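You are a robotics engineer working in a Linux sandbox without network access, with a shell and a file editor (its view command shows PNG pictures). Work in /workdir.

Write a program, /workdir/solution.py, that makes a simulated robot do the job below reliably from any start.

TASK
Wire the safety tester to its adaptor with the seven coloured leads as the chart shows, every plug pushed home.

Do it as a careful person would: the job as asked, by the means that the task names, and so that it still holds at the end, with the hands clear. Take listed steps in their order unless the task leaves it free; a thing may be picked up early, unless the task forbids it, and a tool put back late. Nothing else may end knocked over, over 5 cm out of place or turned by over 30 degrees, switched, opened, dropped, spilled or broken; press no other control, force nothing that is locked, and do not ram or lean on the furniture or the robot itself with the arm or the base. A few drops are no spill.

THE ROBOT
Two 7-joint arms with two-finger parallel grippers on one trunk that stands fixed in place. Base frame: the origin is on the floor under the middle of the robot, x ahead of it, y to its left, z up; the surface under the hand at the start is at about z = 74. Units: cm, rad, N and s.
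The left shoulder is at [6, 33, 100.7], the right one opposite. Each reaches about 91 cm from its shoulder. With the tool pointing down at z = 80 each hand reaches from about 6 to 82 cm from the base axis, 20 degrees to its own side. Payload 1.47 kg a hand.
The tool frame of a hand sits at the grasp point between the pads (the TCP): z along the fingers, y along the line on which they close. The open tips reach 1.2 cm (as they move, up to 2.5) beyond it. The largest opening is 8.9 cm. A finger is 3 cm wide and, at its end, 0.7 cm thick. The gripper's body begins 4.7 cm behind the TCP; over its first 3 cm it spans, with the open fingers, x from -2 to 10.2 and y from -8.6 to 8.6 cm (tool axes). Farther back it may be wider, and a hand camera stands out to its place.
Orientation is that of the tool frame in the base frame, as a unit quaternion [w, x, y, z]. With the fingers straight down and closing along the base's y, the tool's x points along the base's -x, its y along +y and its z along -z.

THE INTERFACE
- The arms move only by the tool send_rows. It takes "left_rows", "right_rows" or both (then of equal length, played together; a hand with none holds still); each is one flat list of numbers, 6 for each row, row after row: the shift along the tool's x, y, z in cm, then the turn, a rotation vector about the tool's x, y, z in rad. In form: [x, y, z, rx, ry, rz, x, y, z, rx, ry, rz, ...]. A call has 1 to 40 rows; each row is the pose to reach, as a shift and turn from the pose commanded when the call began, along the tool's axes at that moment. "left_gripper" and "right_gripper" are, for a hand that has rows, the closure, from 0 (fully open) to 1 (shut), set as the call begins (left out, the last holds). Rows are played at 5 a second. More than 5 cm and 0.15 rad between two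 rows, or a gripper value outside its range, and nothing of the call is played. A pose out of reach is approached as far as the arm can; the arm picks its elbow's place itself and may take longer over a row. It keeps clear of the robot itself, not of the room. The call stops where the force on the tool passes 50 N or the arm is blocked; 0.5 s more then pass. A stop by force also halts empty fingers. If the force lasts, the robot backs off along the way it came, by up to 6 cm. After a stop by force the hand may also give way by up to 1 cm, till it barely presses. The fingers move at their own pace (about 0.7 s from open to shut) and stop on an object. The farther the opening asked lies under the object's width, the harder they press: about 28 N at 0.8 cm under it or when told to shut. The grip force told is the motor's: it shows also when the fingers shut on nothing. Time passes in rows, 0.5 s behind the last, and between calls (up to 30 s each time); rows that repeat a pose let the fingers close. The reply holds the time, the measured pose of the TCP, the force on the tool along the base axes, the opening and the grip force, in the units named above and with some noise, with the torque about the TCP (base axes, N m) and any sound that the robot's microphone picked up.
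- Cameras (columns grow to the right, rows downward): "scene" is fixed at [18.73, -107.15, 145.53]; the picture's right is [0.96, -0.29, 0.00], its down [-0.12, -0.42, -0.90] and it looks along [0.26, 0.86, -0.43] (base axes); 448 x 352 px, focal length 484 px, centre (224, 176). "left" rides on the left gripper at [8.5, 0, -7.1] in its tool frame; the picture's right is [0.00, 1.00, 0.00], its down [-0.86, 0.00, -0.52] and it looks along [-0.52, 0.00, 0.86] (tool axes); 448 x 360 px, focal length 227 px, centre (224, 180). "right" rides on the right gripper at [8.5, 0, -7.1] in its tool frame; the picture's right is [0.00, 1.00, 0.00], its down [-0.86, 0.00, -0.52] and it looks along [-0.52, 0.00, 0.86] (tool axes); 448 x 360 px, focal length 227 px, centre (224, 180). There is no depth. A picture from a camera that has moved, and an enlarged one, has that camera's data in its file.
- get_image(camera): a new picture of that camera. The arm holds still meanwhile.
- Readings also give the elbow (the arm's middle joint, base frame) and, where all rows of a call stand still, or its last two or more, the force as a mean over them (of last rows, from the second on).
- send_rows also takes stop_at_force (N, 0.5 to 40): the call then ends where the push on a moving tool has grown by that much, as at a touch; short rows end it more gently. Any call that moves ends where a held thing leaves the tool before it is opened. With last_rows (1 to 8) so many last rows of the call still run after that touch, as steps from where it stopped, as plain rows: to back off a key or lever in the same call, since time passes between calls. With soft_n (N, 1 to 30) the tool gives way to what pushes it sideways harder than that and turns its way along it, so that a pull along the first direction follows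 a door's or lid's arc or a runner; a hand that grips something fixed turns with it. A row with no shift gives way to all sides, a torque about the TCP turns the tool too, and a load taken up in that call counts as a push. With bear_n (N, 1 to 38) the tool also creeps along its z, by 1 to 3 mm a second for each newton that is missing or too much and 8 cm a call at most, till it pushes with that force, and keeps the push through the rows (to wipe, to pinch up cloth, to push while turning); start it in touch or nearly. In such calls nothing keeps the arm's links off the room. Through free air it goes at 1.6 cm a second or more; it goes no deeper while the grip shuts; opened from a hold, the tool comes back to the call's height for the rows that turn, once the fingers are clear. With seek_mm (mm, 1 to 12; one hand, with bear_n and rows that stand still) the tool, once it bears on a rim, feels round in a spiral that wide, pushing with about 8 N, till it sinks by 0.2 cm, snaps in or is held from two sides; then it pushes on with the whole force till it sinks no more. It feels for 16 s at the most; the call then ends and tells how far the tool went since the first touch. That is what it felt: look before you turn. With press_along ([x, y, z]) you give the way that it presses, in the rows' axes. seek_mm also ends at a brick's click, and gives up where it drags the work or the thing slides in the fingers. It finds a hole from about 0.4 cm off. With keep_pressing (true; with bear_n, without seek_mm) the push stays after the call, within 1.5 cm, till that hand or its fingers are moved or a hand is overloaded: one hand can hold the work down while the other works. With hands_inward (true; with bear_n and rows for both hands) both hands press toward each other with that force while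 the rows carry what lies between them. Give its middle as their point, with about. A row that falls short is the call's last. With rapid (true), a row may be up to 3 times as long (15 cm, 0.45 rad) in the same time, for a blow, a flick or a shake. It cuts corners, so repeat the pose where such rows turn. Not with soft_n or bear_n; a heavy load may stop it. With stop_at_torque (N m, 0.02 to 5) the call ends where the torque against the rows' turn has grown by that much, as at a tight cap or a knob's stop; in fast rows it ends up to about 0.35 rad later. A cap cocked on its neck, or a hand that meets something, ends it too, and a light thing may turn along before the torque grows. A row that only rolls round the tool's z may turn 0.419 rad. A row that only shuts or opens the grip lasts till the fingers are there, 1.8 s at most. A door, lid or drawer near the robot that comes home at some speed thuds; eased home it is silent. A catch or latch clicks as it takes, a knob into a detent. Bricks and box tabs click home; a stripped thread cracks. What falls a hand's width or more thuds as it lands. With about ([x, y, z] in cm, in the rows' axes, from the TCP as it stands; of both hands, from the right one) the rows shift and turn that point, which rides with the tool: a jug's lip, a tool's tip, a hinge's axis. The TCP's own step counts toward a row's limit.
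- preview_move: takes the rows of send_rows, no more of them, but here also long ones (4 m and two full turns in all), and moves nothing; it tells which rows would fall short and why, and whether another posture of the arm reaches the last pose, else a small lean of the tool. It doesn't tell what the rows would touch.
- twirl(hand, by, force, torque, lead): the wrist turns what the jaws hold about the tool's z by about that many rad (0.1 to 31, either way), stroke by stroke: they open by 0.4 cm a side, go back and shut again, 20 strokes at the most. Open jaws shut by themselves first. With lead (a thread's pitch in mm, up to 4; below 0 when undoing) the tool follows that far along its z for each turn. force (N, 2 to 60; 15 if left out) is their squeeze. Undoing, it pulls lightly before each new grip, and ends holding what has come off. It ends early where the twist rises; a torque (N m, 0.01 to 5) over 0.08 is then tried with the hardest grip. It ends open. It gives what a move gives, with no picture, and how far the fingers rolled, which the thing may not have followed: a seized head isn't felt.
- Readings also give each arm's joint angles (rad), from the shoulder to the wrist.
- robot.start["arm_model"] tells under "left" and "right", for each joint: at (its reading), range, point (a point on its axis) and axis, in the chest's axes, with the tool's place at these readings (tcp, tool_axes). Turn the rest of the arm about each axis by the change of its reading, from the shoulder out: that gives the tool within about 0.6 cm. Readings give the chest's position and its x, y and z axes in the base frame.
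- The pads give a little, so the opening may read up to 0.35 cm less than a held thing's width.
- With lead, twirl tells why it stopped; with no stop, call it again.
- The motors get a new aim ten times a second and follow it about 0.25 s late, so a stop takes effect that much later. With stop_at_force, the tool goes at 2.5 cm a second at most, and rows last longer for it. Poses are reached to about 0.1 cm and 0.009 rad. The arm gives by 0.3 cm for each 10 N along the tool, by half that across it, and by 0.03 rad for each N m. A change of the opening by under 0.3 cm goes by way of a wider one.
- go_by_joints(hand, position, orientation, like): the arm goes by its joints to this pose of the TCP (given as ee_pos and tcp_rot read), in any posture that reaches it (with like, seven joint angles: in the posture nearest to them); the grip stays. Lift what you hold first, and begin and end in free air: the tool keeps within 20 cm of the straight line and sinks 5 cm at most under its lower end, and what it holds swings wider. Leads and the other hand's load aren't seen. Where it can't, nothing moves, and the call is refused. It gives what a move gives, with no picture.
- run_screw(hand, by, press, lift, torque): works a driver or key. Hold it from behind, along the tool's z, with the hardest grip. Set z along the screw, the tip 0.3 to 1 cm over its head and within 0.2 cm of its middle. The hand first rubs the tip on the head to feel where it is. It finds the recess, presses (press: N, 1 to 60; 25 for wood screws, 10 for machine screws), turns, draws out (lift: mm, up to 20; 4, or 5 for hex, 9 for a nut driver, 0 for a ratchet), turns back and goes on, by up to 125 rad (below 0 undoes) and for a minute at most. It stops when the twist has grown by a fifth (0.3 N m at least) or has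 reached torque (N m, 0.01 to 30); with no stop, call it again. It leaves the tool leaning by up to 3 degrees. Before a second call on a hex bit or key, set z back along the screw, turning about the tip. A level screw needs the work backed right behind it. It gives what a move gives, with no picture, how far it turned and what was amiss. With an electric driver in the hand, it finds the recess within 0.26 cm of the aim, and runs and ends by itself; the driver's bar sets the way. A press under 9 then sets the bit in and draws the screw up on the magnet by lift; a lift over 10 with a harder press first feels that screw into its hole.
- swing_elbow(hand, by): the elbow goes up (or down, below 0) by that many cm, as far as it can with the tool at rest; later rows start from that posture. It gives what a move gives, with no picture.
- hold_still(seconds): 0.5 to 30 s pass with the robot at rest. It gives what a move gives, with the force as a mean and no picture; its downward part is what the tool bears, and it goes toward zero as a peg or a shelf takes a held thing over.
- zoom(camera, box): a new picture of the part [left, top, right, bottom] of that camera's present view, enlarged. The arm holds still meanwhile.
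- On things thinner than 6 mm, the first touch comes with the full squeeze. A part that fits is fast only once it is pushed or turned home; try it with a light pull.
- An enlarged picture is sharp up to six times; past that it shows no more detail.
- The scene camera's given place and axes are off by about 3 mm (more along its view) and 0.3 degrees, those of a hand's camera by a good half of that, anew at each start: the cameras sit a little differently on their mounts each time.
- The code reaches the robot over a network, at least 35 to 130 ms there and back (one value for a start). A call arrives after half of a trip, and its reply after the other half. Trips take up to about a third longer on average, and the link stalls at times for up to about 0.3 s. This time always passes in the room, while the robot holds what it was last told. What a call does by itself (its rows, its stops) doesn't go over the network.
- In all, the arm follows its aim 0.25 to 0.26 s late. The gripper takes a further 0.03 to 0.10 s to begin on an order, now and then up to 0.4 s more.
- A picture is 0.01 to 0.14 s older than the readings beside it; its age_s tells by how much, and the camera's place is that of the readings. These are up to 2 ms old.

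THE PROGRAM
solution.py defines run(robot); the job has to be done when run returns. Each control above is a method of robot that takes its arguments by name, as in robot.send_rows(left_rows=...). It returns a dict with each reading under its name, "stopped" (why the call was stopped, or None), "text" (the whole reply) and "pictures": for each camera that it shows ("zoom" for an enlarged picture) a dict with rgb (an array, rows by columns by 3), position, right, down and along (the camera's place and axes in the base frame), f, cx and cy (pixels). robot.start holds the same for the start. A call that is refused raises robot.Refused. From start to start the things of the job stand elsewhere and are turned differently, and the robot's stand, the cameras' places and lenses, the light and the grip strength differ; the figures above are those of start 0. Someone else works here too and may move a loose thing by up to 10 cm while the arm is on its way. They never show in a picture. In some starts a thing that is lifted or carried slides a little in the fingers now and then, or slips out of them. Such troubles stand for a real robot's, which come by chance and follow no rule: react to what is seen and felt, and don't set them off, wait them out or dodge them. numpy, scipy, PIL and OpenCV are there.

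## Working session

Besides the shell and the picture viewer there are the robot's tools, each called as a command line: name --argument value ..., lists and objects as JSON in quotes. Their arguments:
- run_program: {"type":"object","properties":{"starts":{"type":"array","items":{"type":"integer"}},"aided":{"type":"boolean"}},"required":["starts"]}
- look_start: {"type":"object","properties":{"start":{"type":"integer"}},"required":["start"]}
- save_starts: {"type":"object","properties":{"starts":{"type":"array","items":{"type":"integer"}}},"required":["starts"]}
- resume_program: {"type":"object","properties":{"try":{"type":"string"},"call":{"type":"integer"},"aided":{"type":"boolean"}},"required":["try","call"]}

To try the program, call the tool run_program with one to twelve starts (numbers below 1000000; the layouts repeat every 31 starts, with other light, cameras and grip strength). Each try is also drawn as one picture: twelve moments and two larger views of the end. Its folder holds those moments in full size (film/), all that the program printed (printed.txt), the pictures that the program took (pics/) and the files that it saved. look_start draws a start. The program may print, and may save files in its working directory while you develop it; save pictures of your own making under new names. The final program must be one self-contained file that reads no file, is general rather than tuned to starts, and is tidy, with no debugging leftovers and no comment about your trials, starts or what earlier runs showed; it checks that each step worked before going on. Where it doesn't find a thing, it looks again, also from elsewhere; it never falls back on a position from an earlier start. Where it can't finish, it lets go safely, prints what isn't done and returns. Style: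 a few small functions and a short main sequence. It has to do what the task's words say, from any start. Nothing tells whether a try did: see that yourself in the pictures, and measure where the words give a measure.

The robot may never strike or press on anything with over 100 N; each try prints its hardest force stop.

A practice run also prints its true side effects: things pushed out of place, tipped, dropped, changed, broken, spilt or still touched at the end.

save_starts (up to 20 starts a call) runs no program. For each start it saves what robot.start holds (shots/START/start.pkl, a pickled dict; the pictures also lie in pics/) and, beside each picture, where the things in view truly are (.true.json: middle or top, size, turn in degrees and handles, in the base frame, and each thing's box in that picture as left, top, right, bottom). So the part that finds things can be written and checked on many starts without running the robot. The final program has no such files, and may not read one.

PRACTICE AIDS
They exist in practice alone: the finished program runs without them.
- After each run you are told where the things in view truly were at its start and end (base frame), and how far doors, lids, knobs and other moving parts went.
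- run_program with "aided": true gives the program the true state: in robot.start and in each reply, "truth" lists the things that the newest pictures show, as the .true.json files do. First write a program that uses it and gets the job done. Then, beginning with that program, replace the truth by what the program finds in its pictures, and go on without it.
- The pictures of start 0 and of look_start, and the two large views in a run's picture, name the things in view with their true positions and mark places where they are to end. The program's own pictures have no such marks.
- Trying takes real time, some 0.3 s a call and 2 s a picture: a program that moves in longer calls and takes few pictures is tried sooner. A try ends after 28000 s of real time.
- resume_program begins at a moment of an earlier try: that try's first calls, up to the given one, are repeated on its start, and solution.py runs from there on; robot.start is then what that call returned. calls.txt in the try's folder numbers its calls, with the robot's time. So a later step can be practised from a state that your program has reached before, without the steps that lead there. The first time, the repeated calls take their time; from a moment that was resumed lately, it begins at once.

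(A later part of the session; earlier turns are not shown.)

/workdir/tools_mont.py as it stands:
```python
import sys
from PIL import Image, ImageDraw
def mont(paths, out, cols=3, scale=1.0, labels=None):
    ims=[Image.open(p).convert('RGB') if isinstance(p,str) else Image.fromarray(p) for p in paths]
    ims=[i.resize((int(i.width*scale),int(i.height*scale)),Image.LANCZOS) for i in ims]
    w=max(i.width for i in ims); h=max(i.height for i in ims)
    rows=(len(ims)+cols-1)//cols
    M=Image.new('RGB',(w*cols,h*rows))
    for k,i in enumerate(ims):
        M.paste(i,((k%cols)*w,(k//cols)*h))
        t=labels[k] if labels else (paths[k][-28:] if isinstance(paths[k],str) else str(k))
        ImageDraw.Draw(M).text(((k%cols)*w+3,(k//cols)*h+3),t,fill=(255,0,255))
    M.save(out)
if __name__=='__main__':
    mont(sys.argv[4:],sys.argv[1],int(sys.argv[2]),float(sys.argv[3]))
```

View /workdir/tmp/a.png

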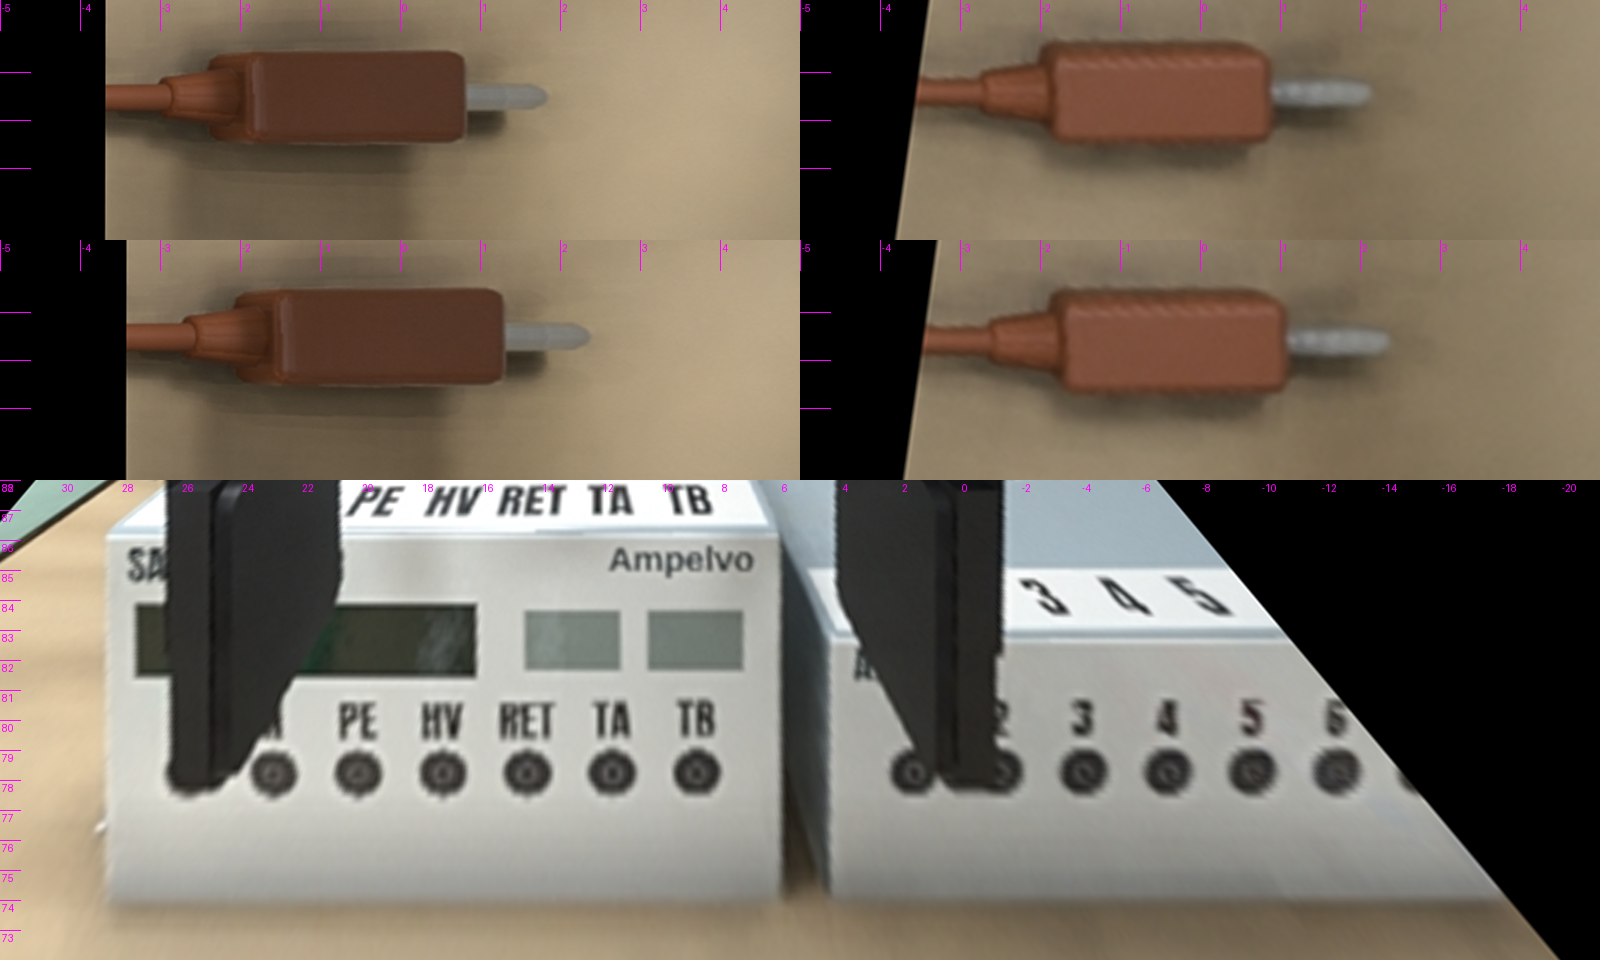

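```bash
cd /workdir; cat > lib0.py <<'E'
import time, pickle
import numpy as np
from scipy.spatial.transform import Rotation as Rot
from PIL import Image
DOWN=np.diag([-1.,1,-1])
def tool(yaw=0,lean=0):
    return Rot.from_euler('z',yaw).as_matrix()@Rot.from_euler('y',-lean).as_matrix()@DOWN
def quatR(q): return Rot.from_quat([q[1],q[2],q[3],q[0]]).as_matrix()
def clo(gap): return float(np.clip(1-gap/8.9,0,1))
class Rig:
    def __init__(s,robot):
        s.r=robot; s.last=robot.start; s.n=0; s.cmd={h:s.pose(h) for h in ('left','right')}
    def pose(s,h): return np.array(s.last[h+'_ee_pos']),quatR(s.last[h+'_tcp_rot'])
    def note(s,r):
        if 'left_ee_pos' in r: s.last=r
        return r
    def rows(s,h,p,R,step=4.,ang=.12,hold=0):
        p0,R0=s.cmd[h]; d=R0.T@(np.array(p)-p0); w=Rot.from_matrix(R0.T@R).as_rotvec()
        n=max(1,int(np.ceil(max(np.linalg.norm(d)/step,np.linalg.norm(w)/ang))))
        return [float(x) for k in list(range(1,n+1))+[n]*hold for x in np.r_[d,w]*k/n]
    def move(s,h,p,R,grip=None,step=4.,hold=0,show=True,**kw):
        a={h+'_rows':s.rows(h,p,R,step,hold=hold)}
        if grip is not None: a[h+'_gripper']=grip
        t=time.time(); r=s.note(s.r.send_rows(**a,**kw))
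        q,Q=s.pose(h)
        s.cmd[h]=(q,Q) if r['stopped'] or 'bear_n' in kw else (np.array(p,float),R)
        if show: print('move',h,np.round(p,2),'->',q,'ang',np.round(Rot.from_matrix(Q@R.T).as_rotvec(),3),'F',r[h+'_force'],'gap',r[h+'_finger_gap'],r[h+'_grip_force'],'stop',r['stopped'],'clock',r['clock'],'real %.1f'%(time.time()-t),s.extra(r))
        return r
    def extra(s,r):
        return [l for l in r['text'].split('\n') if not l.startswith(('left_','right_','clock','chest','left joints','right joints'))]
    def wait(s,h,t=.5):
        r=s.note(s.r.hold_still(seconds=t)); print('wait',r[h+'_ee_pos'],r[h+'_tcp_rot'],'F',r[h+'_force'],r[h+'_wrist_torque'],'gap',r[h+'_finger_gap'],r[h+'_grip_force'],s.extra(r))
    def pic(s,c,box=None,name=None):
        t=time.time()
        r=s.note(s.r.get_image(camera=c) if box is None else s.r.zoom(camera=c,box=box))
        p=r['pictures'][c if box is None else 'zoom']
        print('pic',s.n,c,box,p['rgb'].shape,p['f'],p['cx'],p['cy'],p['position'],'real %.1f'%(time.time()-t))
        pickle.dump(dict(p,last={k:v for k,v in s.last.items() if k!='pictures'}),open(f'p{s.n:03d}.pkl','wb')); s.n+=1
        return p
E
cat lib0.py > solution.py; cat >> solution.py <<'E'
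def run(robot):
    g=Rig(robot); L='left'
    g.move('right',[36,-30,105],tool())
    g.wait('right'); g.wait('right')
    g.move(L,[45,12.2,80],tool(),grip=clo(2.6))
    g.wait(L); g.wait(L)
    g.move(L,[58,11.5,80],tool(),hold=2)
    for gap in (2.6,1.2):
        g.move(L,[58,11.5,77.2],tool(),grip=clo(gap),hold=2)
        g.move(L,[58,11.5,75],tool(),step=.1,stop_at_force=4)
        g.wait(L)
    g.move(L,[58,11.5,80],tool(),grip=clo(2.8))
    a=np.deg2rad(8); u=np.array([np.cos(a),np.sin(a),0]); p=np.array([54.1,8.4,76.65])-1.4*u
    g.move(L,p+[0,0,3],tool(a),hold=2)
    g.move(L,p,tool(a),hold=2)
    g.pic(L); g.pic(L,[168,215,280,305])
    g.move(L,p,tool(a),grip=1.,hold=2)
    g.pic(L); g.pic(L,[168,215,280,305])
    g.move(L,p+[0,0,6],tool(a),hold=2)
    g.pic(L,[168,215,280,305])
    q=np.array([64.68-2.3-1.6-1,25.6,78.3+2.05])
    g.move(L,q+[-2,0,4],tool(0),hold=0)
    g.move(L,q,tool(0),hold=3)
    g.pic(L); g.pic(L,[168,215,280,305]); g.pic('scene',[140,130,340,290])
    for k in range(1,16):
        r=g.move(L,q+[k*.2,0,0],tool(0),hold=2)
        if k in (5,8,13): g.pic(L,[168,215,280,305])
        if abs(r['left_force'][0])>30: break
    g.move(L,g.cmd[L][0],tool(0),grip=clo(2.0),hold=2)
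    g.pic(L); g.pic(L,[168,215,280,305])
    g.move(L,g.cmd[L][0]+[-.5,0,6],tool(0),hold=2)
    g.move(L,[50,15,95],tool(0),grip=0.,hold=2)
    g.pic(L); g.pic('scene',[140,130,340,290])
E
```

```text
(no output)
```

run_program --starts '[0]' --aided true

```text
start 0: the program ran to its end; ended at 56 s after 53 calls; force stops 0; side effects: none; picture: runs/005_start0/film.png
truly, at the start (base frame, cm): brown test lead middle [41.2, 4.0, 74.2]; brown test plug middle [54.1, 8.4, 74.6], turned -82.0 degrees; brown test plug middle [54.8, 3.3, 74.6], turned -82.0 degrees; blue test lead middle [59.7, -20.0, 74.2]; blue test plug middle [71.6, -26.5, 74.6], turned -130.0 degrees; blue test plug middle [68.3, -30.5, 74.6], turned -130.0 degrees; green test lead middle [43.6, 29.0, 74.2]; green test plug middle [57.1, 30.9, 74.6], turned -93.0 degrees; green test plug middle [56.8, 25.7, 74.6], turned -93.0 degrees; red test lead middle [45.6, -15.2, 74.4]; red test plug middle [58.8, -11.8, 74.6], turned -79.0 degrees; red test plug middle [59.0, -16.8, 74.6], turned -90.0 degrees; black test lead middle [45.3, 42.9, 74.2]; black test plug middle [58.8, 44.3, 74.6], turned -95.0 degrees; black test plug middle [58.4, 39.1, 74.6], turned -95.0 degrees; yellow test lead middle [42.8, -9.2, 74.3]
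truly, at the end (base frame, cm): brown test lead middle [46.6, 17.2, 74.4]; brown test plug middle [62.2, 25.5, 74.6], turned -77.0 degrees; brown test plug middle [55.0, 3.3, 74.6], turned -116.0 degrees; blue test lead middle [59.7, -20.0, 74.2]; blue test plug middle [71.6, -26.5, 74.6], turned -130.0 degrees; blue test plug middle [68.3, -30.5, 74.6], turned -130.0 degrees; green test lead middle [43.6, 29.0, 74.2]; green test plug middle [57.1, 30.9, 74.6], turned -93.0 degrees; green test plug middle [56.8, 25.7, 74.6], turned -93.0 degrees; red test lead middle [45.6, -15.2, 74.4]; red test plug middle [58.8, -11.8, 74.6], turned -79.0 degrees; red test plug middle [59.0, -16.8, 74.6], turned -90.0 degrees; black test lead middle [45.3, 42.9, 74.2]; black test plug middle [58.8, 44.3, 74.6], turned -95.0 degrees; black test plug middle [58.4, 39.1, 74.6], turned -95.0 degrees; yellow test lead middle [42.8, -9.2, 74.3]
280, 305] (360, 448, 3) 909.1 224.0 -140.0 [52.09 25.71 87.36] real 0.8
move left [60.98 25.6  80.35] -> [60.81 25.73 80.32] ang [-0.004  0.     0.006] F [-2.7, 0.5, 0.0] gap 1.2 27.8 stop None clock 39.2 real 2.0 []
move left [61.18 25.6  80.35] -> [60.83 25.74 80.32] ang [-0.004  0.004  0.006] F [-5.4, 0.9, 2.1] gap 1.2 28.0 stop None clock 40.3 real 1.1 []
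move left [61.38 25.6  80.35] -> [60.84 25.74 80.29] ang [-0.006  0.006  0.004] F [-7.7, 0.2, 3.0] gap 1.2 27.7 stop None clock 41.5 real 1.4 []
pic 9 left [168, 215, 280, 305] (360, 448, 3) 909.1 224.0 -140.0 [52.4  25.77 87.38] real 1.1
move left [61.58 25.6  80.35] -> [60.88 25.7  80.21] ang [-0.004  0.014  0.006] F [-14.9, 0.8, 4.4] gap 1.2 27.9 stop None clock 42.7 real 1.5 []
move left [61.78 25.6  80.35] -> [60.9  25.67 80.16] ang [-0.002  0.02   0.006] F [-19.2, 1.8, 5.6] gap 1.2 27.4 stop None clock 43.9 real 1.5 []
move left [61.98 25.6  80.35] -> [60.94 25.67 80.04] ang [-0.004  0.024  0.004] F [-22.9, 0.9, 6.8] gap 1.2 28.3 stop None clock 45.1 real 2.0 []
move left [62.18 25.6  80.35] -> [60.95 25.65 80.04] ang [-0.002  0.028  0.006] F [-24.2, 1.3, 7.0] gap 1.2 27.5 stop None clock 46.2 real 1.2 []
move left [62.38 25.6  80.35] -> [61.04 25.65 79.8 ] ang [-0.002  0.034  0.004] F [-26.6, 1.4, 5.9] gap 1.2 28.4 stop None clock 47.4 real 2.3 []
pic 10 left [168, 215, 280, 305] (360, 448, 3) 909.1 224.0 -140.0 [52.78 25.71 87.11] real 1.1
move left [62.58 25.6  80.35] -> [61.13 25.64 79.62] ang [-0.002  0.036  0.004] F [-27.8, 1.1, 4.4] gap 1.2 27.7 stop None clock 48.7 real 2.5 []
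move left [62.78 25.6  80.35] -> [61.25 25.63 79.43] ang [-0.002  0.042  0.006] F [-29.1, 1.5, 3.3] gap 1.2 28.0 stop None clock 49.8 real 2.0 []
move left [62.78 25.6  80.35] -> [61.22 25.65 79.4 ] ang [-0.002  0.042  0.006] F [1.0, 0.8, -0.1] gap 2.03 0.2 stop None clock 52.0 real 3.1 []
pic 11 left None (360, 448, 3) 227.3 224.0 180.0 [53.   25.66 86.77] real 0.8
pic 12 left [168, 215, 280, 305] (360, 448, 3) 909.1 224.0 -140.0 [53.   25.66 86.77] real 0.5
move left [62.28 25.6  86.35] -> [62.08 25.72 86.25] ang [-0.006  0.     0.006] F [-0.2, -0.1, 1.0] gap 2.03 0.0 stop None clock 53.5 real 0.9 []
move left [50 15 95] -> [49.85 15.52 95.02] ang [-0.006  0.     0.006] F [1.4, 0.7, 0.4] gap 8.86 0.0 stop None clock 55.5 real 1.7 []
pic 13 left None (360, 448, 3) 227.3 224.0 180.0 [ 41.37  15.56 102.05] real 0.8
pic 14 scene [140, 130, 340, 290] (352, 448, 3) 1063.8 188.8 101.2 [  18.73 -107.15  145.53] real 0.5
```

```bash
cd /workdir; head -42 runs/005_start0/printed.txt | cut -c1-330; python3 tools_mont.py tmp/a.png 4 1 $(ls runs/005_start0/pics/*.png | tail -n +4)
```

```text
move right [ 36 -30 105] -> [ 36.14 -29.9  105.16] ang [ 0.     0.    -0.002] F [0.8, 0.3, 1.0] gap 8.88 0.1 stop None clock 2.3 real 1.6 []
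wait [36.13, -29.88, 105.16] [0.0, 0.0, 1.0, 0.0] F [0.4, 0.0, -0.8] [0.01, 0.01, 0.0] gap 8.88 0.1 []
wait [36.13, -29.88, 105.16] [0.0, 0.0, 1.0, 0.0] F [0.3, -0.3, 0.9] [-0.03, -0.01, -0.02] gap 8.88 0.0 []
move left [45.  12.2 80. ] -> [45.01 12.11 80.15] ang [ 0.002 -0.002 -0.004] F [0.2, -1.0, -0.4] gap 2.54 0.0 stop None clock 6.8 real 2.1 []
wait [44.98, 12.15, 80.12] [0.002, 0.002, 1.0, 0.001] F [0.7, -0.1, 0.0] [0.02, 0.01, -0.02] gap 2.54 0.1 []
wait [44.98, 12.15, 80.12] [0.002, 0.002, 1.0, 0.001] F [-0.4, 0.1, -0.3] [-0.02, 0.03, 0.0] gap 2.54 0.1 []
move left [58.  11.5 80. ] -> [58.04 11.65 80.05] ang [ 0.    -0.004 -0.002] F [0.1, 0.3, 1.1] gap 2.54 0.0 stop None clock 10.8 real 1.3 []
move left [58.  11.5 77.2] -> [58.12 11.64 77.21] ang [ 0.002 -0.004 -0.002] F [-0.1, -0.3, 0.2] gap 2.54 0.1 stop None clock 11.9 real 1.5 []
move left [58.  11.5 75. ] -> [58.05 11.53 76.88] ang [ 0.002 -0.004 -0.002] F [-0.1, -0.7, 0.9] gap 2.54 0.0 stop stopped in row 8 (left hand): the force on the tool changed by as much as was asked; the commanded pose now lies on the row's line, as far along as the tool got clock 14.1 real 2.8 ["stopped in row 8 (left hand): th
wait [57.94, 11.54, 76.89] [0.002, 0.001, 1.0, 0.001] F [0.0, 0.4, -0.1] [0.0, 0.0, 0.0] gap 2.54 0.2 []
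move left [58.  11.5 77.2] -> [57.86 11.34 77.1 ] ang [ 0.004  0.004 -0.004] F [0.5, -0.2, 0.0] gap 1.16 0.0 stop None clock 16.3 real 1.5 []
move left [58.  11.5 75. ] -> [57.99 11.42 76.53] ang [ 0.004  0.004 -0.002] F [-0.8, 0.0, 0.8] gap 1.16 0.0 stop stopped in row 10 (left hand): the force on the tool changed by as much as was asked; the commanded pose now lies on the row's line, as far along as the tool got clock 19.0 real 2.2 ["stopped in row 10 (left hand): t
wait [58.0, 11.41, 76.53] [-0.002, 0.001, 1.0, 0.002] F [-0.4, -0.5, 0.6] [0.04, -0.01, -0.02] gap 1.16 0.0 []
move left [58.  11.5 80. ] -> [57.88 11.68 79.87] ang [-0.004  0.     0.002] F [-0.1, 0.3, 0.1] gap 2.74 0.0 stop None clock 21.3 real 1.1 []
move left [52.71  8.21 79.65] -> [52.58  8.38 79.9 ] ang [-0.006 -0.002  0.005] F [0.1, 0.4, -0.1] gap 2.74 0.1 stop None clock 22.7 real 0.9 []
move left [52.71  8.21 76.65] -> [52.74  8.1  76.91] ang [-0.006 -0.002  0.005] F [-0.3, 0.1, -0.6] gap 2.74 0.0 stop None clock 23.9 real 0.9 []
pic 0 left None (360, 448, 3) 227.3 224.0 180.0 [44.32  6.97 83.94] real 0.9
pic 1 left [168, 215, 280, 305] (360, 448, 3) 909.1 224.0 -140.0 [44.31  6.97 83.94] real 0.6
move left [52.71  8.21 76.65] -> [52.74  8.09 76.93] ang [-0.006 -0.002  0.005] F [-0.3, 0.4, 1.8] gap 1.2 28.2 stop None clock 25.6 real 2.0 []
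pic 2 left None (360, 448, 3) 227.3 224.0 180.0 [44.31  6.96 83.95] real 0.8
pic 3 left [168, 215, 280, 305] (360, 448, 3) 909.1 224.0 -140.0 [44.31  6.96 83.95] real 0.6
move left [52.71  8.21 82.65] -> [52.53  8.27 82.63] ang [-0.006 -0.     0.005] F [-0.5, 0.0, -0.7] gap 1.2 27.8 stop None clock 27.1 real 2.4 []
pic 4 left [168, 215, 280, 305] (360, 448, 3) 909.1 224.0 -140.0 [44.13  7.11 89.65] real 0.8
move left [57.78 25.6  84.35] -> [57.77 25.7  84.16] ang [-0.004 -0.002  0.006] F [-0.4, -0.4, -0.1] gap 1.2 28.1 stop None clock 29.5 real 4.8 []
move left [59.78 25.6  80.35] -> [59.84 25.68 80.35] ang [-0.006 -0.002  0.006] F [-0.2, 0.4, -0.4] gap 1.2 27.6 stop None clock 31.9 real 4.8 []
pic 5 left None (360, 448, 3) 227.3 224.0 180.0 [51.34 25.72 87.4 ] real 1.1
pic 6 left [168, 215, 280, 305] (360, 448, 3) 909.1 224.0 -140.0 [51.35 25.73 87.4 ] real 0.6
pic 7 scene [140, 130, 340, 290] (352, 448, 3) 1063.8 188.8 101.2 [  18.73 -107.15  145.53] real 1.0
move left [59.98 25.6  80.35] -> [59.95 25.66 80.35] ang [-0.004 -0.002  0.006] F [-0.3, 0.4, -0.2] gap 1.2 27.4 stop None clock 33.2 real 1.7 []
move left [60.18 25.6  80.35] -> [60.04 25.62 80.34] ang [-0.004  0.     0.006] F [0.0, 0.2, 0.5] gap 1.2 27.6 stop None clock 34.4 real 1.7 []
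move left [60.38 25.6  80.35] -> [60.18 25.71 80.22] ang [-0.004 -0.002  0.006] F [0.3, -0.9, -1.3] gap 1.2 27.7 stop None clock 35.6 real 1.8 []
move left [60.58 25.6  80.35] -> [60.36 25.77 80.24] ang [-0.004  0.     0.006] F [0.1, 0.0, 0.1] gap 1.2 27.8 stop None clock 36.8 real 2.7 []
move left [60.78 25.6  80.35] -> [60.63 25.7  80.32] ang [-0.004  0.     0.006] F [0.1, 0.0, -0.1] gap 1.2 27.7 stop None clock 37.9 real 2.1 []
pic 8 left [168, 215, 280, 305] (360, 448, 3) 909.1 224.0 -140.0 [52.09 25.71 87.36] real 0.8
move left [60.98 25.6  80.35] -> [60.81 25.73 80.32] ang [-0.004  0.     0.006] F [-2.7, 0.5, 0.0] gap 1.2 27.8 stop None clock 39.2 real 2.0 []
move left [61.18 25.6  80.35] -> [60.83 25.74 80.32] ang [-0.004  0.004  0.006] F [-5.4, 0.9, 2.1] gap 1.2 28.0 stop None clock 40.3 real 1.1 []
move left [61.38 25.6  80.35] -> [60.84 25.74 80.29] ang [-0.006  0.006  0.004] F [-7.7, 0.2, 3.0] gap 1.2 27.7 stop None clock 41.5 real 1.4 []
pic 9 left [168, 215, 280, 305] (360, 448, 3) 909.1 224.0 -140.0 [52.4  25.77 87.38] real 1.1
move left [61.58 25.6  80.35] -> [60.88 25.7  80.21] ang [-0.004  0.014  0.006] F [-14.9, 0.8, 4.4] gap 1.2 27.9 stop None clock 42.7 real 1.5 []
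move left [61.78 25.6  80.35] -> [60.9  25.67 80.16] ang [-0.002  0.02   0.006] F [-19.2, 1.8, 5.6] gap 1.2 27.4 stop None clock 43.9 real 1.5 []
move left [61.98 25.6  80.35] -> [60.94 25.67 80.04] ang [-0.004  0.024  0.004] F [-22.9, 0.9, 6.8] gap 1.2 28.3 stop None clock 45.1 real 2.0 []
move left [62.18 25.6  80.35] -> [60.95 25.65 80.04] ang [-0.002  0.028  0.006] F [-24.2, 1.3, 7.0] gap 1.2 27.5 stop None clock 46.2 real 1.2 []
```

View /workdir/tmp/a.png

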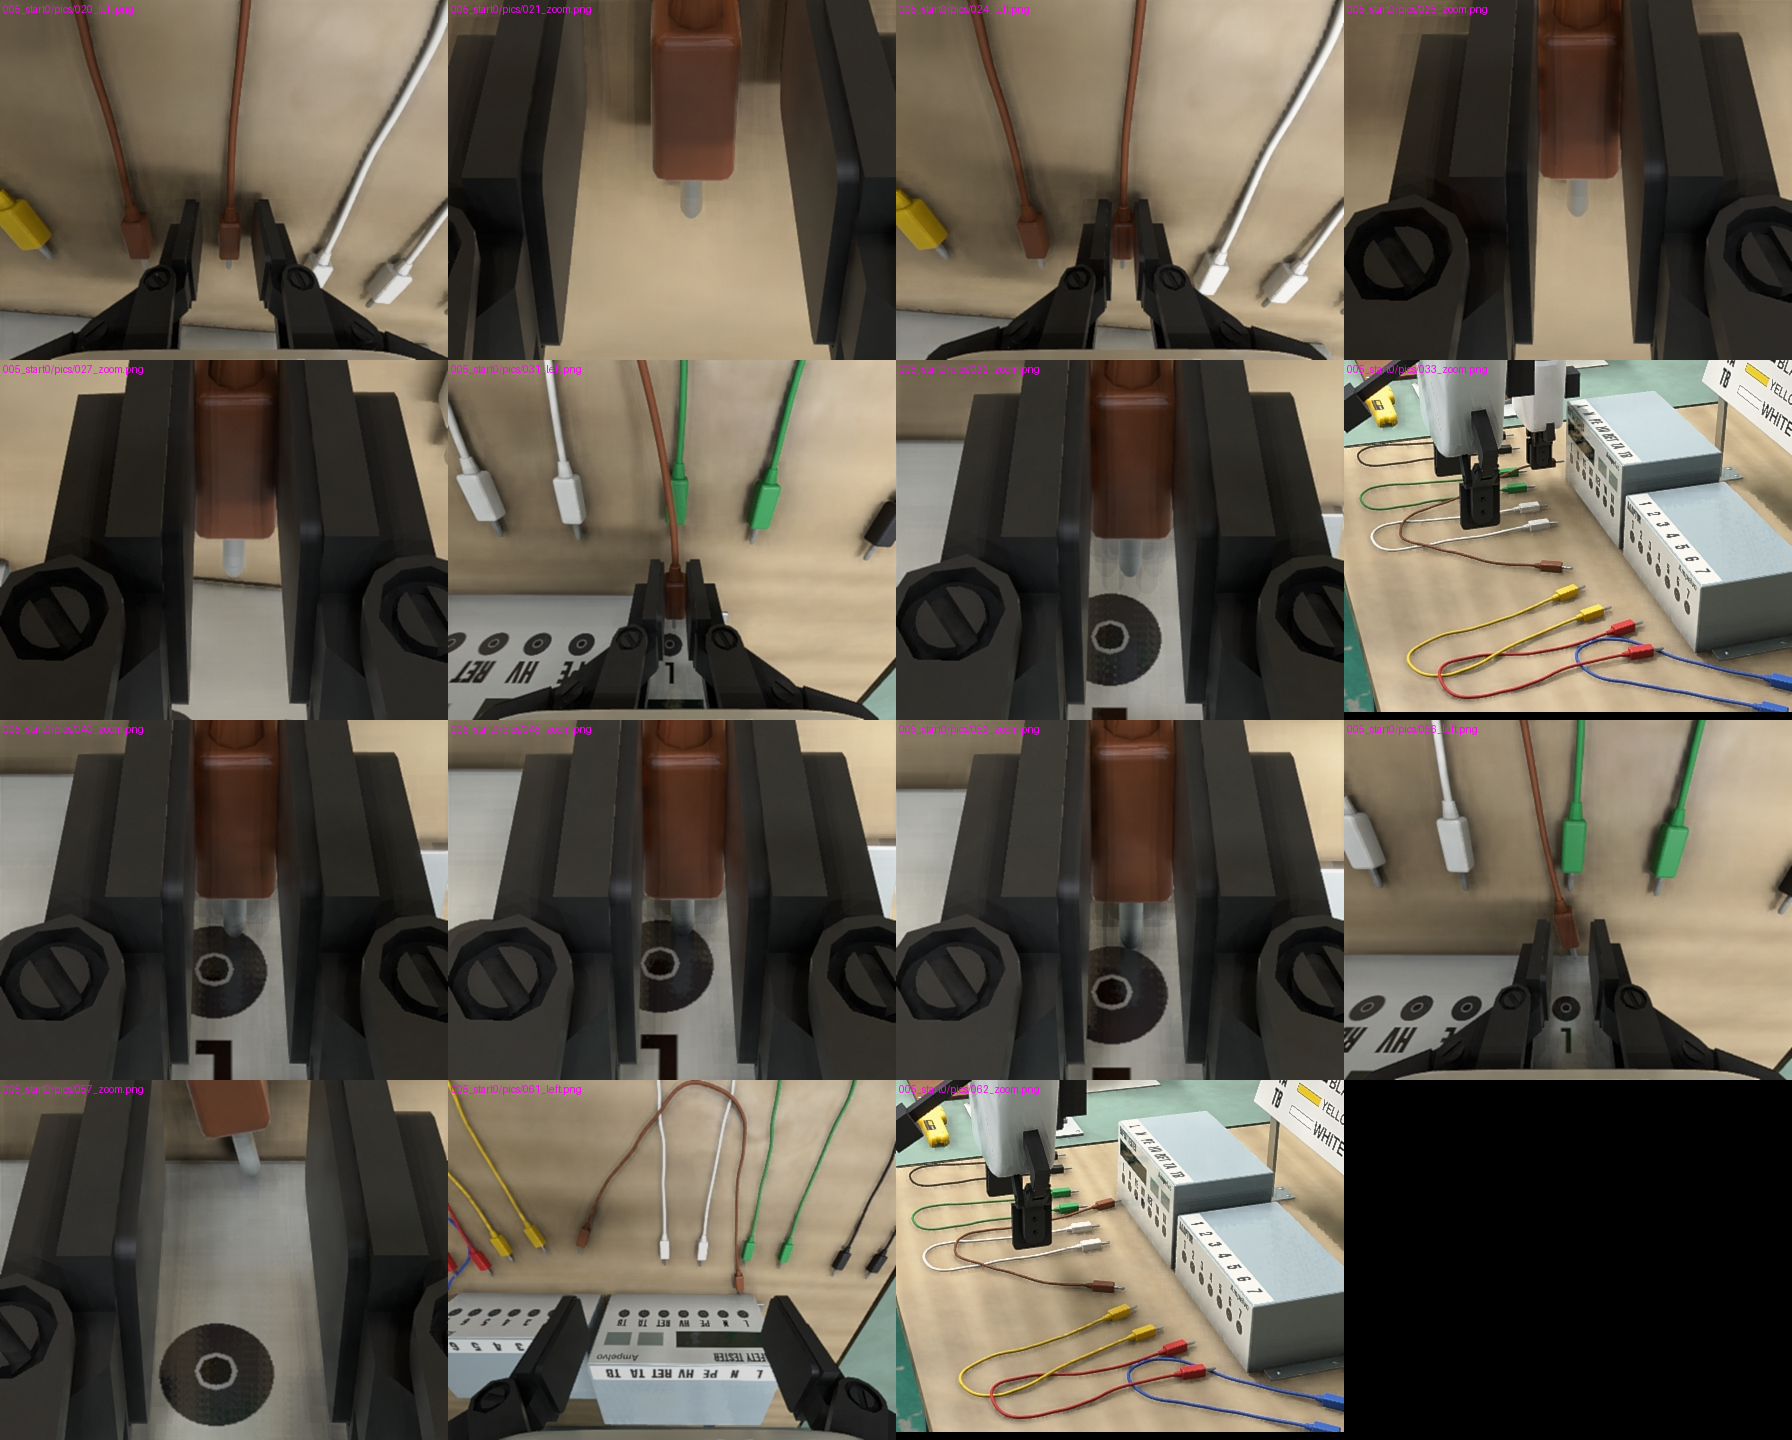

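```bash
cd /workdir; which gcc cc g++ clang; cat lib0.py > solution.py; cat >> solution.py <<'E'
def goto(g,h,p,R,**kw):
    g.move(h,p,R,hold=1,**kw)
    for k in range(2):
        q,Q=g.pose(h); e=np.array(p)-q
        if np.linalg.norm(e)<.08: break
        g.move(h,g.cmd[h][0]+e,R,hold=1)
def run(robot):
    g=Rig(robot); L='left'; Z=[187,225,262,285]
    g.move('right',[40,-25,90],tool(),grip=clo(2.6))
    g.pic('scene',[100,60,340,250])
    g.move('right',[40,-25,90],tool(1.4))
    g.pic('scene',[100,60,340,250])
    g.move('right',[40,-35,79],tool(0),hold=1)
    for z in (77.2,77,76.8,76.6,76.4,76.2,76): g.move('right',[40,-35,z],tool(0),hold=3)
    g.move('right',[30,-45,105],tool(0))
    a=np.deg2rad(8); u=np.array([np.cos(a),np.sin(a),0]); p=np.array([54.1,8.4,76.65])-1.4*u
    g.move(L,p+[0,0,3],tool(a),grip=clo(2.6))
    goto(g,L,p,tool(a))
    g.move(L,g.cmd[L][0],tool(a),grip=1.,hold=0)
    z0=g.pose(L)[0][2]
    g.move(L,p+[0,0,6],tool(a))
    q=np.array([60.78,25.35,z0+3.9])
    g.move(L,q+[-2,0,0],tool(0),hold=0)
    goto(g,L,q+[-.5,0,0],tool(0))
    g.pic(L,Z)
    q=g.cmd[L][0]
    for k in range(1,16):
        r=g.move(L,q+[k*.25,0,0],tool(0),hold=2)
        if k in (2,4,8,12): g.pic(L,Z)
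        if abs(r['left_force'][0])>28: break
    g.pic(L,Z)
    q=g.cmd[L][0]
    for k in range(1,18):
        r=g.move(L,q-[k*.3,0,0],tool(0),hold=2)
        if g.pose(L)[0][0]<60.3: break
    g.pic(L,Z)
    goto(g,L,[60.3,25.6,z0+3.65],tool(0))
    g.pic(L,Z)
    r=g.move(L,g.cmd[L][0],tool(0),hold=2,bear_n=20,seek_mm=5,press_along=[-1,0,0])
    print(r['text'])
    g.pic(L,Z)
    g.move(L,g.cmd[L][0],tool(0),grip=clo(2.0),hold=0)
    g.pic(L,Z)
    g.move(L,g.cmd[L][0]+[-.3,0,6],tool(0),hold=0)
    g.move(L,[50,15,95],tool(0),grip=0.,hold=0)
    g.pic(L); g.pic('scene',[140,130,340,290])
E
```

```text
which: no gcc in (/usr/local/sbin:/usr/local/bin:/usr/sbin:/usr/bin:/sbin:/bin)
which: no cc in (/usr/local/sbin:/usr/local/bin:/usr/sbin:/usr/bin:/sbin:/bin)
which: no g++ in (/usr/local/sbin:/usr/local/bin:/usr/sbin:/usr/bin:/sbin:/bin)
which: no clang in (/usr/local/sbin:/usr/local/bin:/usr/sbin:/usr/bin:/sbin:/bin)
```

run_program --starts '[0]' --aided true

```text
start 0: the program ran to its end; ended at 76 s after 66 calls; force stops 1, the hardest at 50 N; side effects: none; picture: runs/006_start0/film.png
truly, at the start (base frame, cm): brown test lead middle [41.2, 4.0, 74.2]; brown test plug middle [54.1, 8.4, 74.6], turned -82.0 degrees; brown test plug middle [54.8, 3.3, 74.6], turned -82.0 degrees; blue test lead middle [59.7, -20.0, 74.2]; blue test plug middle [71.6, -26.5, 74.6], turned -130.0 degrees; blue test plug middle [68.3, -30.5, 74.6], turned -130.0 degrees; green test lead middle [43.6, 29.0, 74.2]; green test plug middle [57.1, 30.9, 74.6], turned -93.0 degrees; green test plug middle [56.8, 25.7, 74.6], turned -93.0 degrees; red test lead middle [45.6, -15.2, 74.4]; red test plug middle [58.8, -11.8, 74.6], turned -79.0 degrees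; red test plug middle [59.0, -16.8, 74.6], turned -90.0 degrees; black test lead middle [45.3, 42.9, 74.2]; black test plug middle [58.8, 44.3, 74.6], turned -95.0 degrees; black test plug middle [58.4, 39.1, 74.6], turned -95.0 degrees; yellow test lead middle [42.8, -9.2, 74.3]
truly, at the end (base frame, cm): brown test lead middle [47.6, 17.9, 75.3]; brown test plug middle [63.6, 25.4, 78.4], turned -89.0 degrees; brown test plug middle [55.0, 3.3, 74.6], turned -118.0 degrees; blue test lead middle [59.7, -20.0, 74.2]; blue test plug middle [71.6, -26.5, 74.6], turned -130.0 degrees; blue test plug middle [68.3, -30.5, 74.6], turned -130.0 degrees; green test lead middle [43.6, 29.0, 74.2]; green test plug middle [57.1, 30.9, 74.6], turned -93.0 degrees; green test plug middle [56.8, 25.7, 74.6], turned -93.0 degrees; red test lead middle [45.6, -15.2, 74.4]; red test plug middle [58.8, -11.8, 74.6], turned -79.0 degrees; red test plug middle [59.0, -16.8, 74.6], turned -90.0 degrees; black test lead middle [45.3, 42.9, 74.2]; black test plug middle [58.8, 44.3, 74.6], turned -95.0 degrees; black test plug middle [58.4, 39.1, 74.6], turned -95.0 degrees; yellow test lead middle [42.8, -9.2, 74.3]
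0.3 25.6 80.3] -> [62.53 25.31 80.31] ang [ 0.006 -0.006  0.014] F [0.1, 0.4, 0.7] gap 1.21 27.6 stop stopped in row 3 (left hand): it sank and bears again, or is held from two sides; the commanded pose is now the measured one clock 72.0 real 9.8 ['the left tool went since the first touch: [1.29, -0.26, 0.19]', 'heard: snap', 'stops so far: 1, the hardest at 50 N', 'stopped in row 3 (left hand): it sank and bears again, or is held from two sides; the commanded pose is now the measured one']
clock: 72.0
left_ee_pos: [62.53, 25.31, 80.31]
left_tcp_rot: [0.003, -0.007, 1.0, 0.003]
left_force: [0.1, 0.4, 0.7]
left_mean force: [-7.39, 0.32, 0.76]
left_wrist_torque: [0.01, 0.11, -0.03]
left_finger_gap: 1.21
left_grip_force: 27.6
left_joint angles: [0.187, 0.532, -0.058, 1.812, 0.033, 0.792, -3.012]
left_elbow: [25.1, 29.52, 123.51]
right_ee_pos: [26.78, -42.8, 105.22]
right_tcp_rot: [-0.002, 0.079, 0.997, -0.002]
right_force: [0.3, 0.5, 0.2]
right_mean force: [-0.1, 0.08, -0.09]
right_wrist_torque: [-0.01, 0.04, 0.01]
right_finger_gap: 2.57
right_grip_force: 0.0
right_joint angles: [1.203, -1.51, -0.597, 2.372, -0.723, 2.135, -2.258]
right_elbow: [-1.85, -61.18, 107.04]
left joints allow a turn about the tool's z of: [0.698, -6.283]
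the left tool went since the first touch: [1.29, -0.26, 0.19]
chest position: [-0.03, -0.01, 100.7]
chest axes: [[1.0, 0.0, 0.0], [0.0, 1.0, 0.0], [0.0, 0.0, 1.0]]
heard: snap
stops so far: 1, the hardest at 50 N
stopped in row 3 (left hand): it sank and bears again, or is held from two sides; the commanded pose is now the measured one
pic 10 left [187, 225, 262, 285] (360, 448, 3) 1357.6 221.0 -268.0 [53.98 25.22 87.28] real 1.1
move left [62.53 25.31 80.31] -> [62.55 25.26 80.33] ang [-0.002 -0.008  0.006] F [-2.6, -0.4, 0.6] gap 2.0 0.1 stop None clock 73.4 real 1.1 ['stops so far: 1, the hardest at 50 N']
pic 11 left [187, 225, 262, 285] (360, 448, 3) 1357.6 221.0 -268.0 [54.02 25.3  87.28] real 0.7
move left [62.23 25.31 86.31] -> [62.08 25.02 86.32] ang [-0.004 -0.004  0.006] F [-0.5, 0.0, 0.9] gap 2.0 0.1 stop None clock 74.4 real 0.7 ['stops so far: 1, the hardest at 50 N']
move left [50 15 95] -> [49.82 15.05 95.25] ang [ 0.002 -0.002  0.004] F [-0.5, -1.5, 0.2] gap 8.89 0.1 stop None clock 76.1 real 1.0 ['stops so far: 1, the hardest at 50 N']
pic 12 left None (360, 448, 3) 227.3 224.0 180.0 [ 41.29  15.15 102.32] real 0.8
pic 13 scene [140, 130, 340, 290] (352, 448, 3) 1063.8 188.8 101.2 [  18.73 -107.15  145.53] real 0.5
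```

```bash
cd /workdir; head -60 runs/006_start0/printed.txt | sed -e "s/\['stops so far.*//" -e 's/stop None//' | cut -c1-170; python3 tools_mont.py tmp/a.png 4 1 $(ls runs/006_start0/pics/*.png | tail -n +4)
```

```text
move right [ 40 -25  90] -> [ 40.02 -25.04  90.11] ang [0.    0.004 0.002] F [0.5, 0.4, -0.2] gap 2.57 0.0  clock 1.8 real 1.6 []
pic 0 scene [100, 60, 340, 250] (352, 448, 3) 895.9 231.4 214.9 [  18.73 -107.15  145.53] real 1.5
move right [ 40 -25  90] -> [ 39.92 -24.82  90.05] ang [-0.003  0.003 -0.157] F [0.1, -0.4, 1.1] gap 2.57 0.1  clock 5.0 real 2.2 ['right hand out of reach, approached as
pic 1 scene [100, 60, 340, 250] (352, 448, 3) 895.9 231.4 214.9 [  18.73 -107.15  145.53] real 0.8
move right [ 40 -35  79] -> [ 38.3  -34.51  79.07] ang [-0.004  0.004 -0.16 ] F [0.0, -0.6, -0.5] gap 2.57 0.1  clock 8.2 real 2.8 []
move right [ 40.  -35.   77.2] -> [ 38.39 -34.6   77.35] ang [-0.004  0.004 -0.158] F [0.1, 0.5, 0.2] gap 2.57 0.1  clock 9.6 real 0.7 []
move right [ 40 -35  77] -> [ 38.38 -34.63  77.17] ang [-0.004  0.004 -0.158] F [-0.1, 0.6, 0.6] gap 2.57 0.0  clock 11.0 real 0.8 []
move right [ 40.  -35.   76.8] -> [ 38.36 -34.71  76.95] ang [-0.004  0.004 -0.158] F [-0.4, 0.1, 0.7] gap 2.57 0.1  clock 12.3 real 1.3 []
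move right [ 40.  -35.   76.6] -> [ 38.38 -34.71  76.75] ang [-0.004  0.004 -0.158] F [0.2, 0.6, -0.3] gap 2.57 0.1  clock 13.7 real 0.9 []
move right [ 40.  -35.   76.4] -> [ 38.26 -34.68  76.57] ang [-0.004  0.004 -0.158] F [-0.5, 0.3, 0.4] gap 2.57 0.0  clock 15.1 real 0.9 []
move right [ 40.  -35.   76.2] -> [ 38.28 -34.68  76.53] ang [-0.002  0.002 -0.158] F [0.4, -0.2, 2.3] gap 2.57 0.1  clock 16.4 real 1.0 []
move right [ 40 -35  76] -> [ 38.27 -34.67  76.53] ang [-0.002  0.002 -0.158] F [-2.0, -0.2, 7.7] gap 2.57 0.1  clock 17.8 real 1.4 []
move right [ 30 -45 105] -> [ 26.72 -42.78 105.18] ang [-0.004  0.    -0.158] F [0.4, 0.1, 0.2] gap 2.57 0.1  clock 20.2 real 1.7 []
move left [52.71  8.21 79.65] -> [52.76  8.29 79.41] ang [ 0.006  0.    -0.004] F [0.4, 1.2, 1.0] gap 2.56 0.0  clock 22.7 real 1.7 []
move left [52.71  8.21 76.65] -> [52.73  8.12 76.54] ang [ 0.004  0.    -0.004] F [0.3, 0.1, -0.7] gap 2.56 0.0  clock 23.7 real 1.2 []
move left [52.7   8.29 76.76] -> [52.76  8.25 76.66] ang [ 0.004 -0.002 -0.004] F [0.0, -0.1, -0.3] gap 2.56 0.0  clock 24.6 real 0.6 []
move left [52.7   8.29 76.76] -> [52.76  8.24 76.65] ang [ 0.004  0.    -0.004] F [0.1, 0.3, 0.2] gap 1.21 28.2  clock 25.6 real 0.8 []
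move left [52.71  8.21 82.65] -> [52.7   8.12 82.46] ang [ 0.004 -0.002 -0.004] F [-0.1, -0.8, 0.4] gap 1.21 27.8  clock 26.7 real 1.5 []
move left [58.78 25.35 80.55] -> [58.57 25.49 80.42] ang [-0.002 -0.002  0.004] F [0.4, 0.6, -1.0] gap 1.21 27.9  clock 29.1 real 4.5 []
move left [60.28 25.35 80.55] -> [60.05 25.48 80.57] ang [-0.002 -0.002  0.004] F [0.6, -0.1, 0.2] gap 1.21 27.6  clock 30.8 real 4.5 []
move left [60.51 25.22 80.53] -> [60.35 25.26 80.55] ang [ 0.    -0.002  0.004] F [0.5, -0.1, -0.3] gap 1.21 27.7  clock 31.7 real 2.0 []
move left [60.44 25.31 80.53] -> [60.4  25.38 80.54] ang [-0.002 -0.002  0.004] F [-0.4, 0.1, -1.1] gap 1.21 27.2  clock 32.7 real 1.4 []
pic 2 left [187, 225, 262, 285] (360, 448, 3) 1357.6 221.0 -268.0 [51.9  25.42 87.56] real 1.1
move left [60.69 25.31 80.53] -> [60.55 25.44 80.54] ang [-0.002 -0.002  0.004] F [0.0, 0.2, 0.1] gap 1.21 27.9  clock 34.0 real 1.7 []
move left [60.94 25.31 80.53] -> [60.82 25.49 80.54] ang [-0.002 -0.002  0.004] F [0.1, 0.4, -0.4] gap 1.21 28.1  clock 35.1 real 1.7 []
pic 3 left [187, 225, 262, 285] (360, 448, 3) 1357.6 221.0 -268.0 [52.32 25.5  87.56] real 1.1
move left [61.19 25.31 80.53] -> [61.12 25.37 80.55] ang [0.    0.002 0.004] F [-1.7, 1.3, -2.1] gap 1.21 28.0  clock 36.4 real 2.2 []
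move left [61.44 25.31 80.53] -> [61.38 25.36 80.53] ang [0.    0.    0.006] F [-2.6, 0.5, -0.3] gap 1.21 27.5  clock 37.6 real 2.8 []
pic 4 left [187, 225, 262, 285] (360, 448, 3) 1357.6 221.0 -268.0 [52.89 25.35 87.58] real 0.8
move left [61.69 25.31 80.53] -> [61.59 25.37 80.54] ang [0.    0.002 0.004] F [-3.9, 0.8, -0.1] gap 1.21 27.6  clock 38.8 real 1.8 []
move left [61.94 25.31 80.53] -> [61.67 25.35 80.56] ang [0.    0.004 0.006] F [-5.3, 1.3, 1.7] gap 1.21 27.8  clock 40.0 real 1.3 []
move left [62.19 25.31 80.53] -> [61.84 25.37 80.56] ang [0.    0.006 0.006] F [-10.9, 1.3, 2.9] gap 1.21 28.3  clock 41.2 real 1.5 []
move left [62.44 25.31 80.53] -> [62.24 25.35 80.54] ang [0.    0.002 0.004] F [-8.5, 0.9, 3.3] gap 1.21 28.1  clock 42.3 real 2.1 ['heard: snap']
pic 5 left [187, 225, 262, 285] (360, 448, 3) 1357.6 221.0 -268.0 [53.76 25.4  87.6 ] real 0.7
move left [62.69 25.31 80.53] -> [62.25 25.35 80.55] ang [0.    0.006 0.004] F [-15.0, 1.8, 5.9] gap 1.21 28.2  clock 43.6 real 1.5 []
move left [62.94 25.31 80.53] -> [62.27 25.35 80.55] ang [0.    0.012 0.004] F [-19.6, 2.2, 7.6] gap 1.21 28.2  clock 44.8 real 1.3 []
move left [63.19 25.31 80.53] -> [62.32 25.38 80.51] ang [0.002 0.02  0.004] F [-22.9, 2.4, 9.0] gap 1.21 27.7  clock 45.9 real 1.6 []
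move left [63.44 25.31 80.53] -> [62.35 25.38 80.48] ang [0.002 0.026 0.004] F [-27.3, 2.7, 10.7] gap 1.21 28.0  clock 47.1 real 1.4 []
pic 6 left [187, 225, 262, 285] (360, 448, 3) 1357.6 221.0 -268.0 [54.03 25.36 87.75] real 1.1
move left [63.69 25.31 80.53] -> [62.48 25.34 80.29] ang [0.01  0.002 0.012] F [-4.0, 0.9, 0.3] gap 1.21 27.8 stop stopped in row 3 (left hand): the force on the tool pas
move left [63.94 25.31 80.53] -> [62.52 25.34 80.24] ang [ 0.01  -0.006  0.01 ] F [-40.9, 3.0, 9.0] gap 1.21 27.6  clock 50.0 real 2.7 
pic 7 left [187, 225, 262, 285] (360, 448, 3) 1357.6 221.0 -268.0 [54.   25.22 87.24] real 0.9
move left [63.64 25.31 80.53] -> [62.54 25.33 80.23] ang [ 0.008 -0.006  0.01 ] F [-28.4, 1.8, 7.3] gap 1.21 27.7  clock 51.2 real 2.2 
move left [63.34 25.31 80.53] -> [62.54 25.33 80.23] ang [ 0.006 -0.004  0.01 ] F [-32.9, 5.7, 8.6] gap 1.21 28.4  clock 52.4 real 2.4 
move left [63.04 25.31 80.53] -> [62.51 25.35 80.24] ang [ 0.002 -0.002  0.008] F [-12.3, 1.0, 2.6] gap 1.21 28.9  clock 53.6 real 3.2 
move left [62.74 25.31 80.53] -> [62.47 25.36 80.25] ang [0.004 0.002 0.004] F [-14.5, 3.1, 5.0] gap 1.21 28.3  clock 54.7 real 2.6 
move left [62.44 25.31 80.53] -> [62.45 25.37 80.26] ang [0.002 0.004 0.   ] F [-0.4, 0.7, -3.8] gap 1.21 28.1  clock 55.9 real 2.2 
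move left [62.14 25.31 80.53] -> [62.44 25.39 80.26] ang [ 0.     0.002 -0.002] F [5.3, 0.0, -5.2] gap 1.21 27.7  clock 57.1 real 1.4 
move left [61.84 25.31 80.53] -> [62.25 25.4  80.33] ang [0.002 0.    0.   ] F [10.0, -0.4, -8.2] gap 1.21 28.5  clock 58.2 real 1.7 
move left [61.54 25.31 80.53] -> [61.73 25.37 80.32] ang [0.002 0.002 0.   ] F [2.5, 0.6, -5.1] gap 1.21 27.6  clock 59.4 real 2.5 
move left [61.24 25.31 80.53] -> [61.33 25.38 80.4 ] ang [ 0.002  0.002 -0.002] F [-0.1, 0.0, -1.1] gap 1.21 27.8  clock 60.6 real 1.6 ['heard: pop', 'stops so far: 1, th
move left [60.94 25.31 80.53] -> [61.02 25.41 80.51] ang [ 0.002  0.    -0.002] F [-0.7, 0.2, 0.3] gap 1.21 28.1  clock 61.7 real 1.9 
move left [60.64 25.31 80.53] -> [60.68 25.32 80.45] ang [ 0.002  0.    -0.002] F [0.0, 0.3, -0.2] gap 1.21 28.0  clock 62.9 real 1.8 
move left [60.34 25.31 80.53] -> [60.37 25.32 80.47] ang [ 0.002  0.    -0.002] F [0.8, -0.8, -0.9] gap 1.21 27.7  clock 64.1 real 1.8 
move left [60.04 25.31 80.53] -> [60.13 25.38 80.44] ang [ 0.002  0.    -0.002] F [0.8, 0.6, 0.4] gap 1.21 28.1  clock 65.2 real 2.7 
pic 8 left [187, 225, 262, 285] (360, 448, 3) 1357.6 221.0 -268.0 [51.61 25.41 87.5 ] real 0.9
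move left [60.3 25.6 80.3] -> [60.3  25.62 80.26] ang [ 0.002  0.    -0.002] F [0.1, 0.4, 0.1] gap 1.21 27.9  clock 66.3 real 1.7 
pic 9 left [187, 225, 262, 285] (360, 448, 3) 1357.6 221.0 -268.0 [51.8  25.66 87.3 ] real 0.9
move left [60.3 25.6 80.3] -> [62.53 25.31 80.31] ang [ 0.006 -0.006  0.014] F [0.1, 0.4, 0.7] gap 1.21 27.6 stop stopped in row 3 (left hand): it sank and bears again, o
clock: 72.0
```

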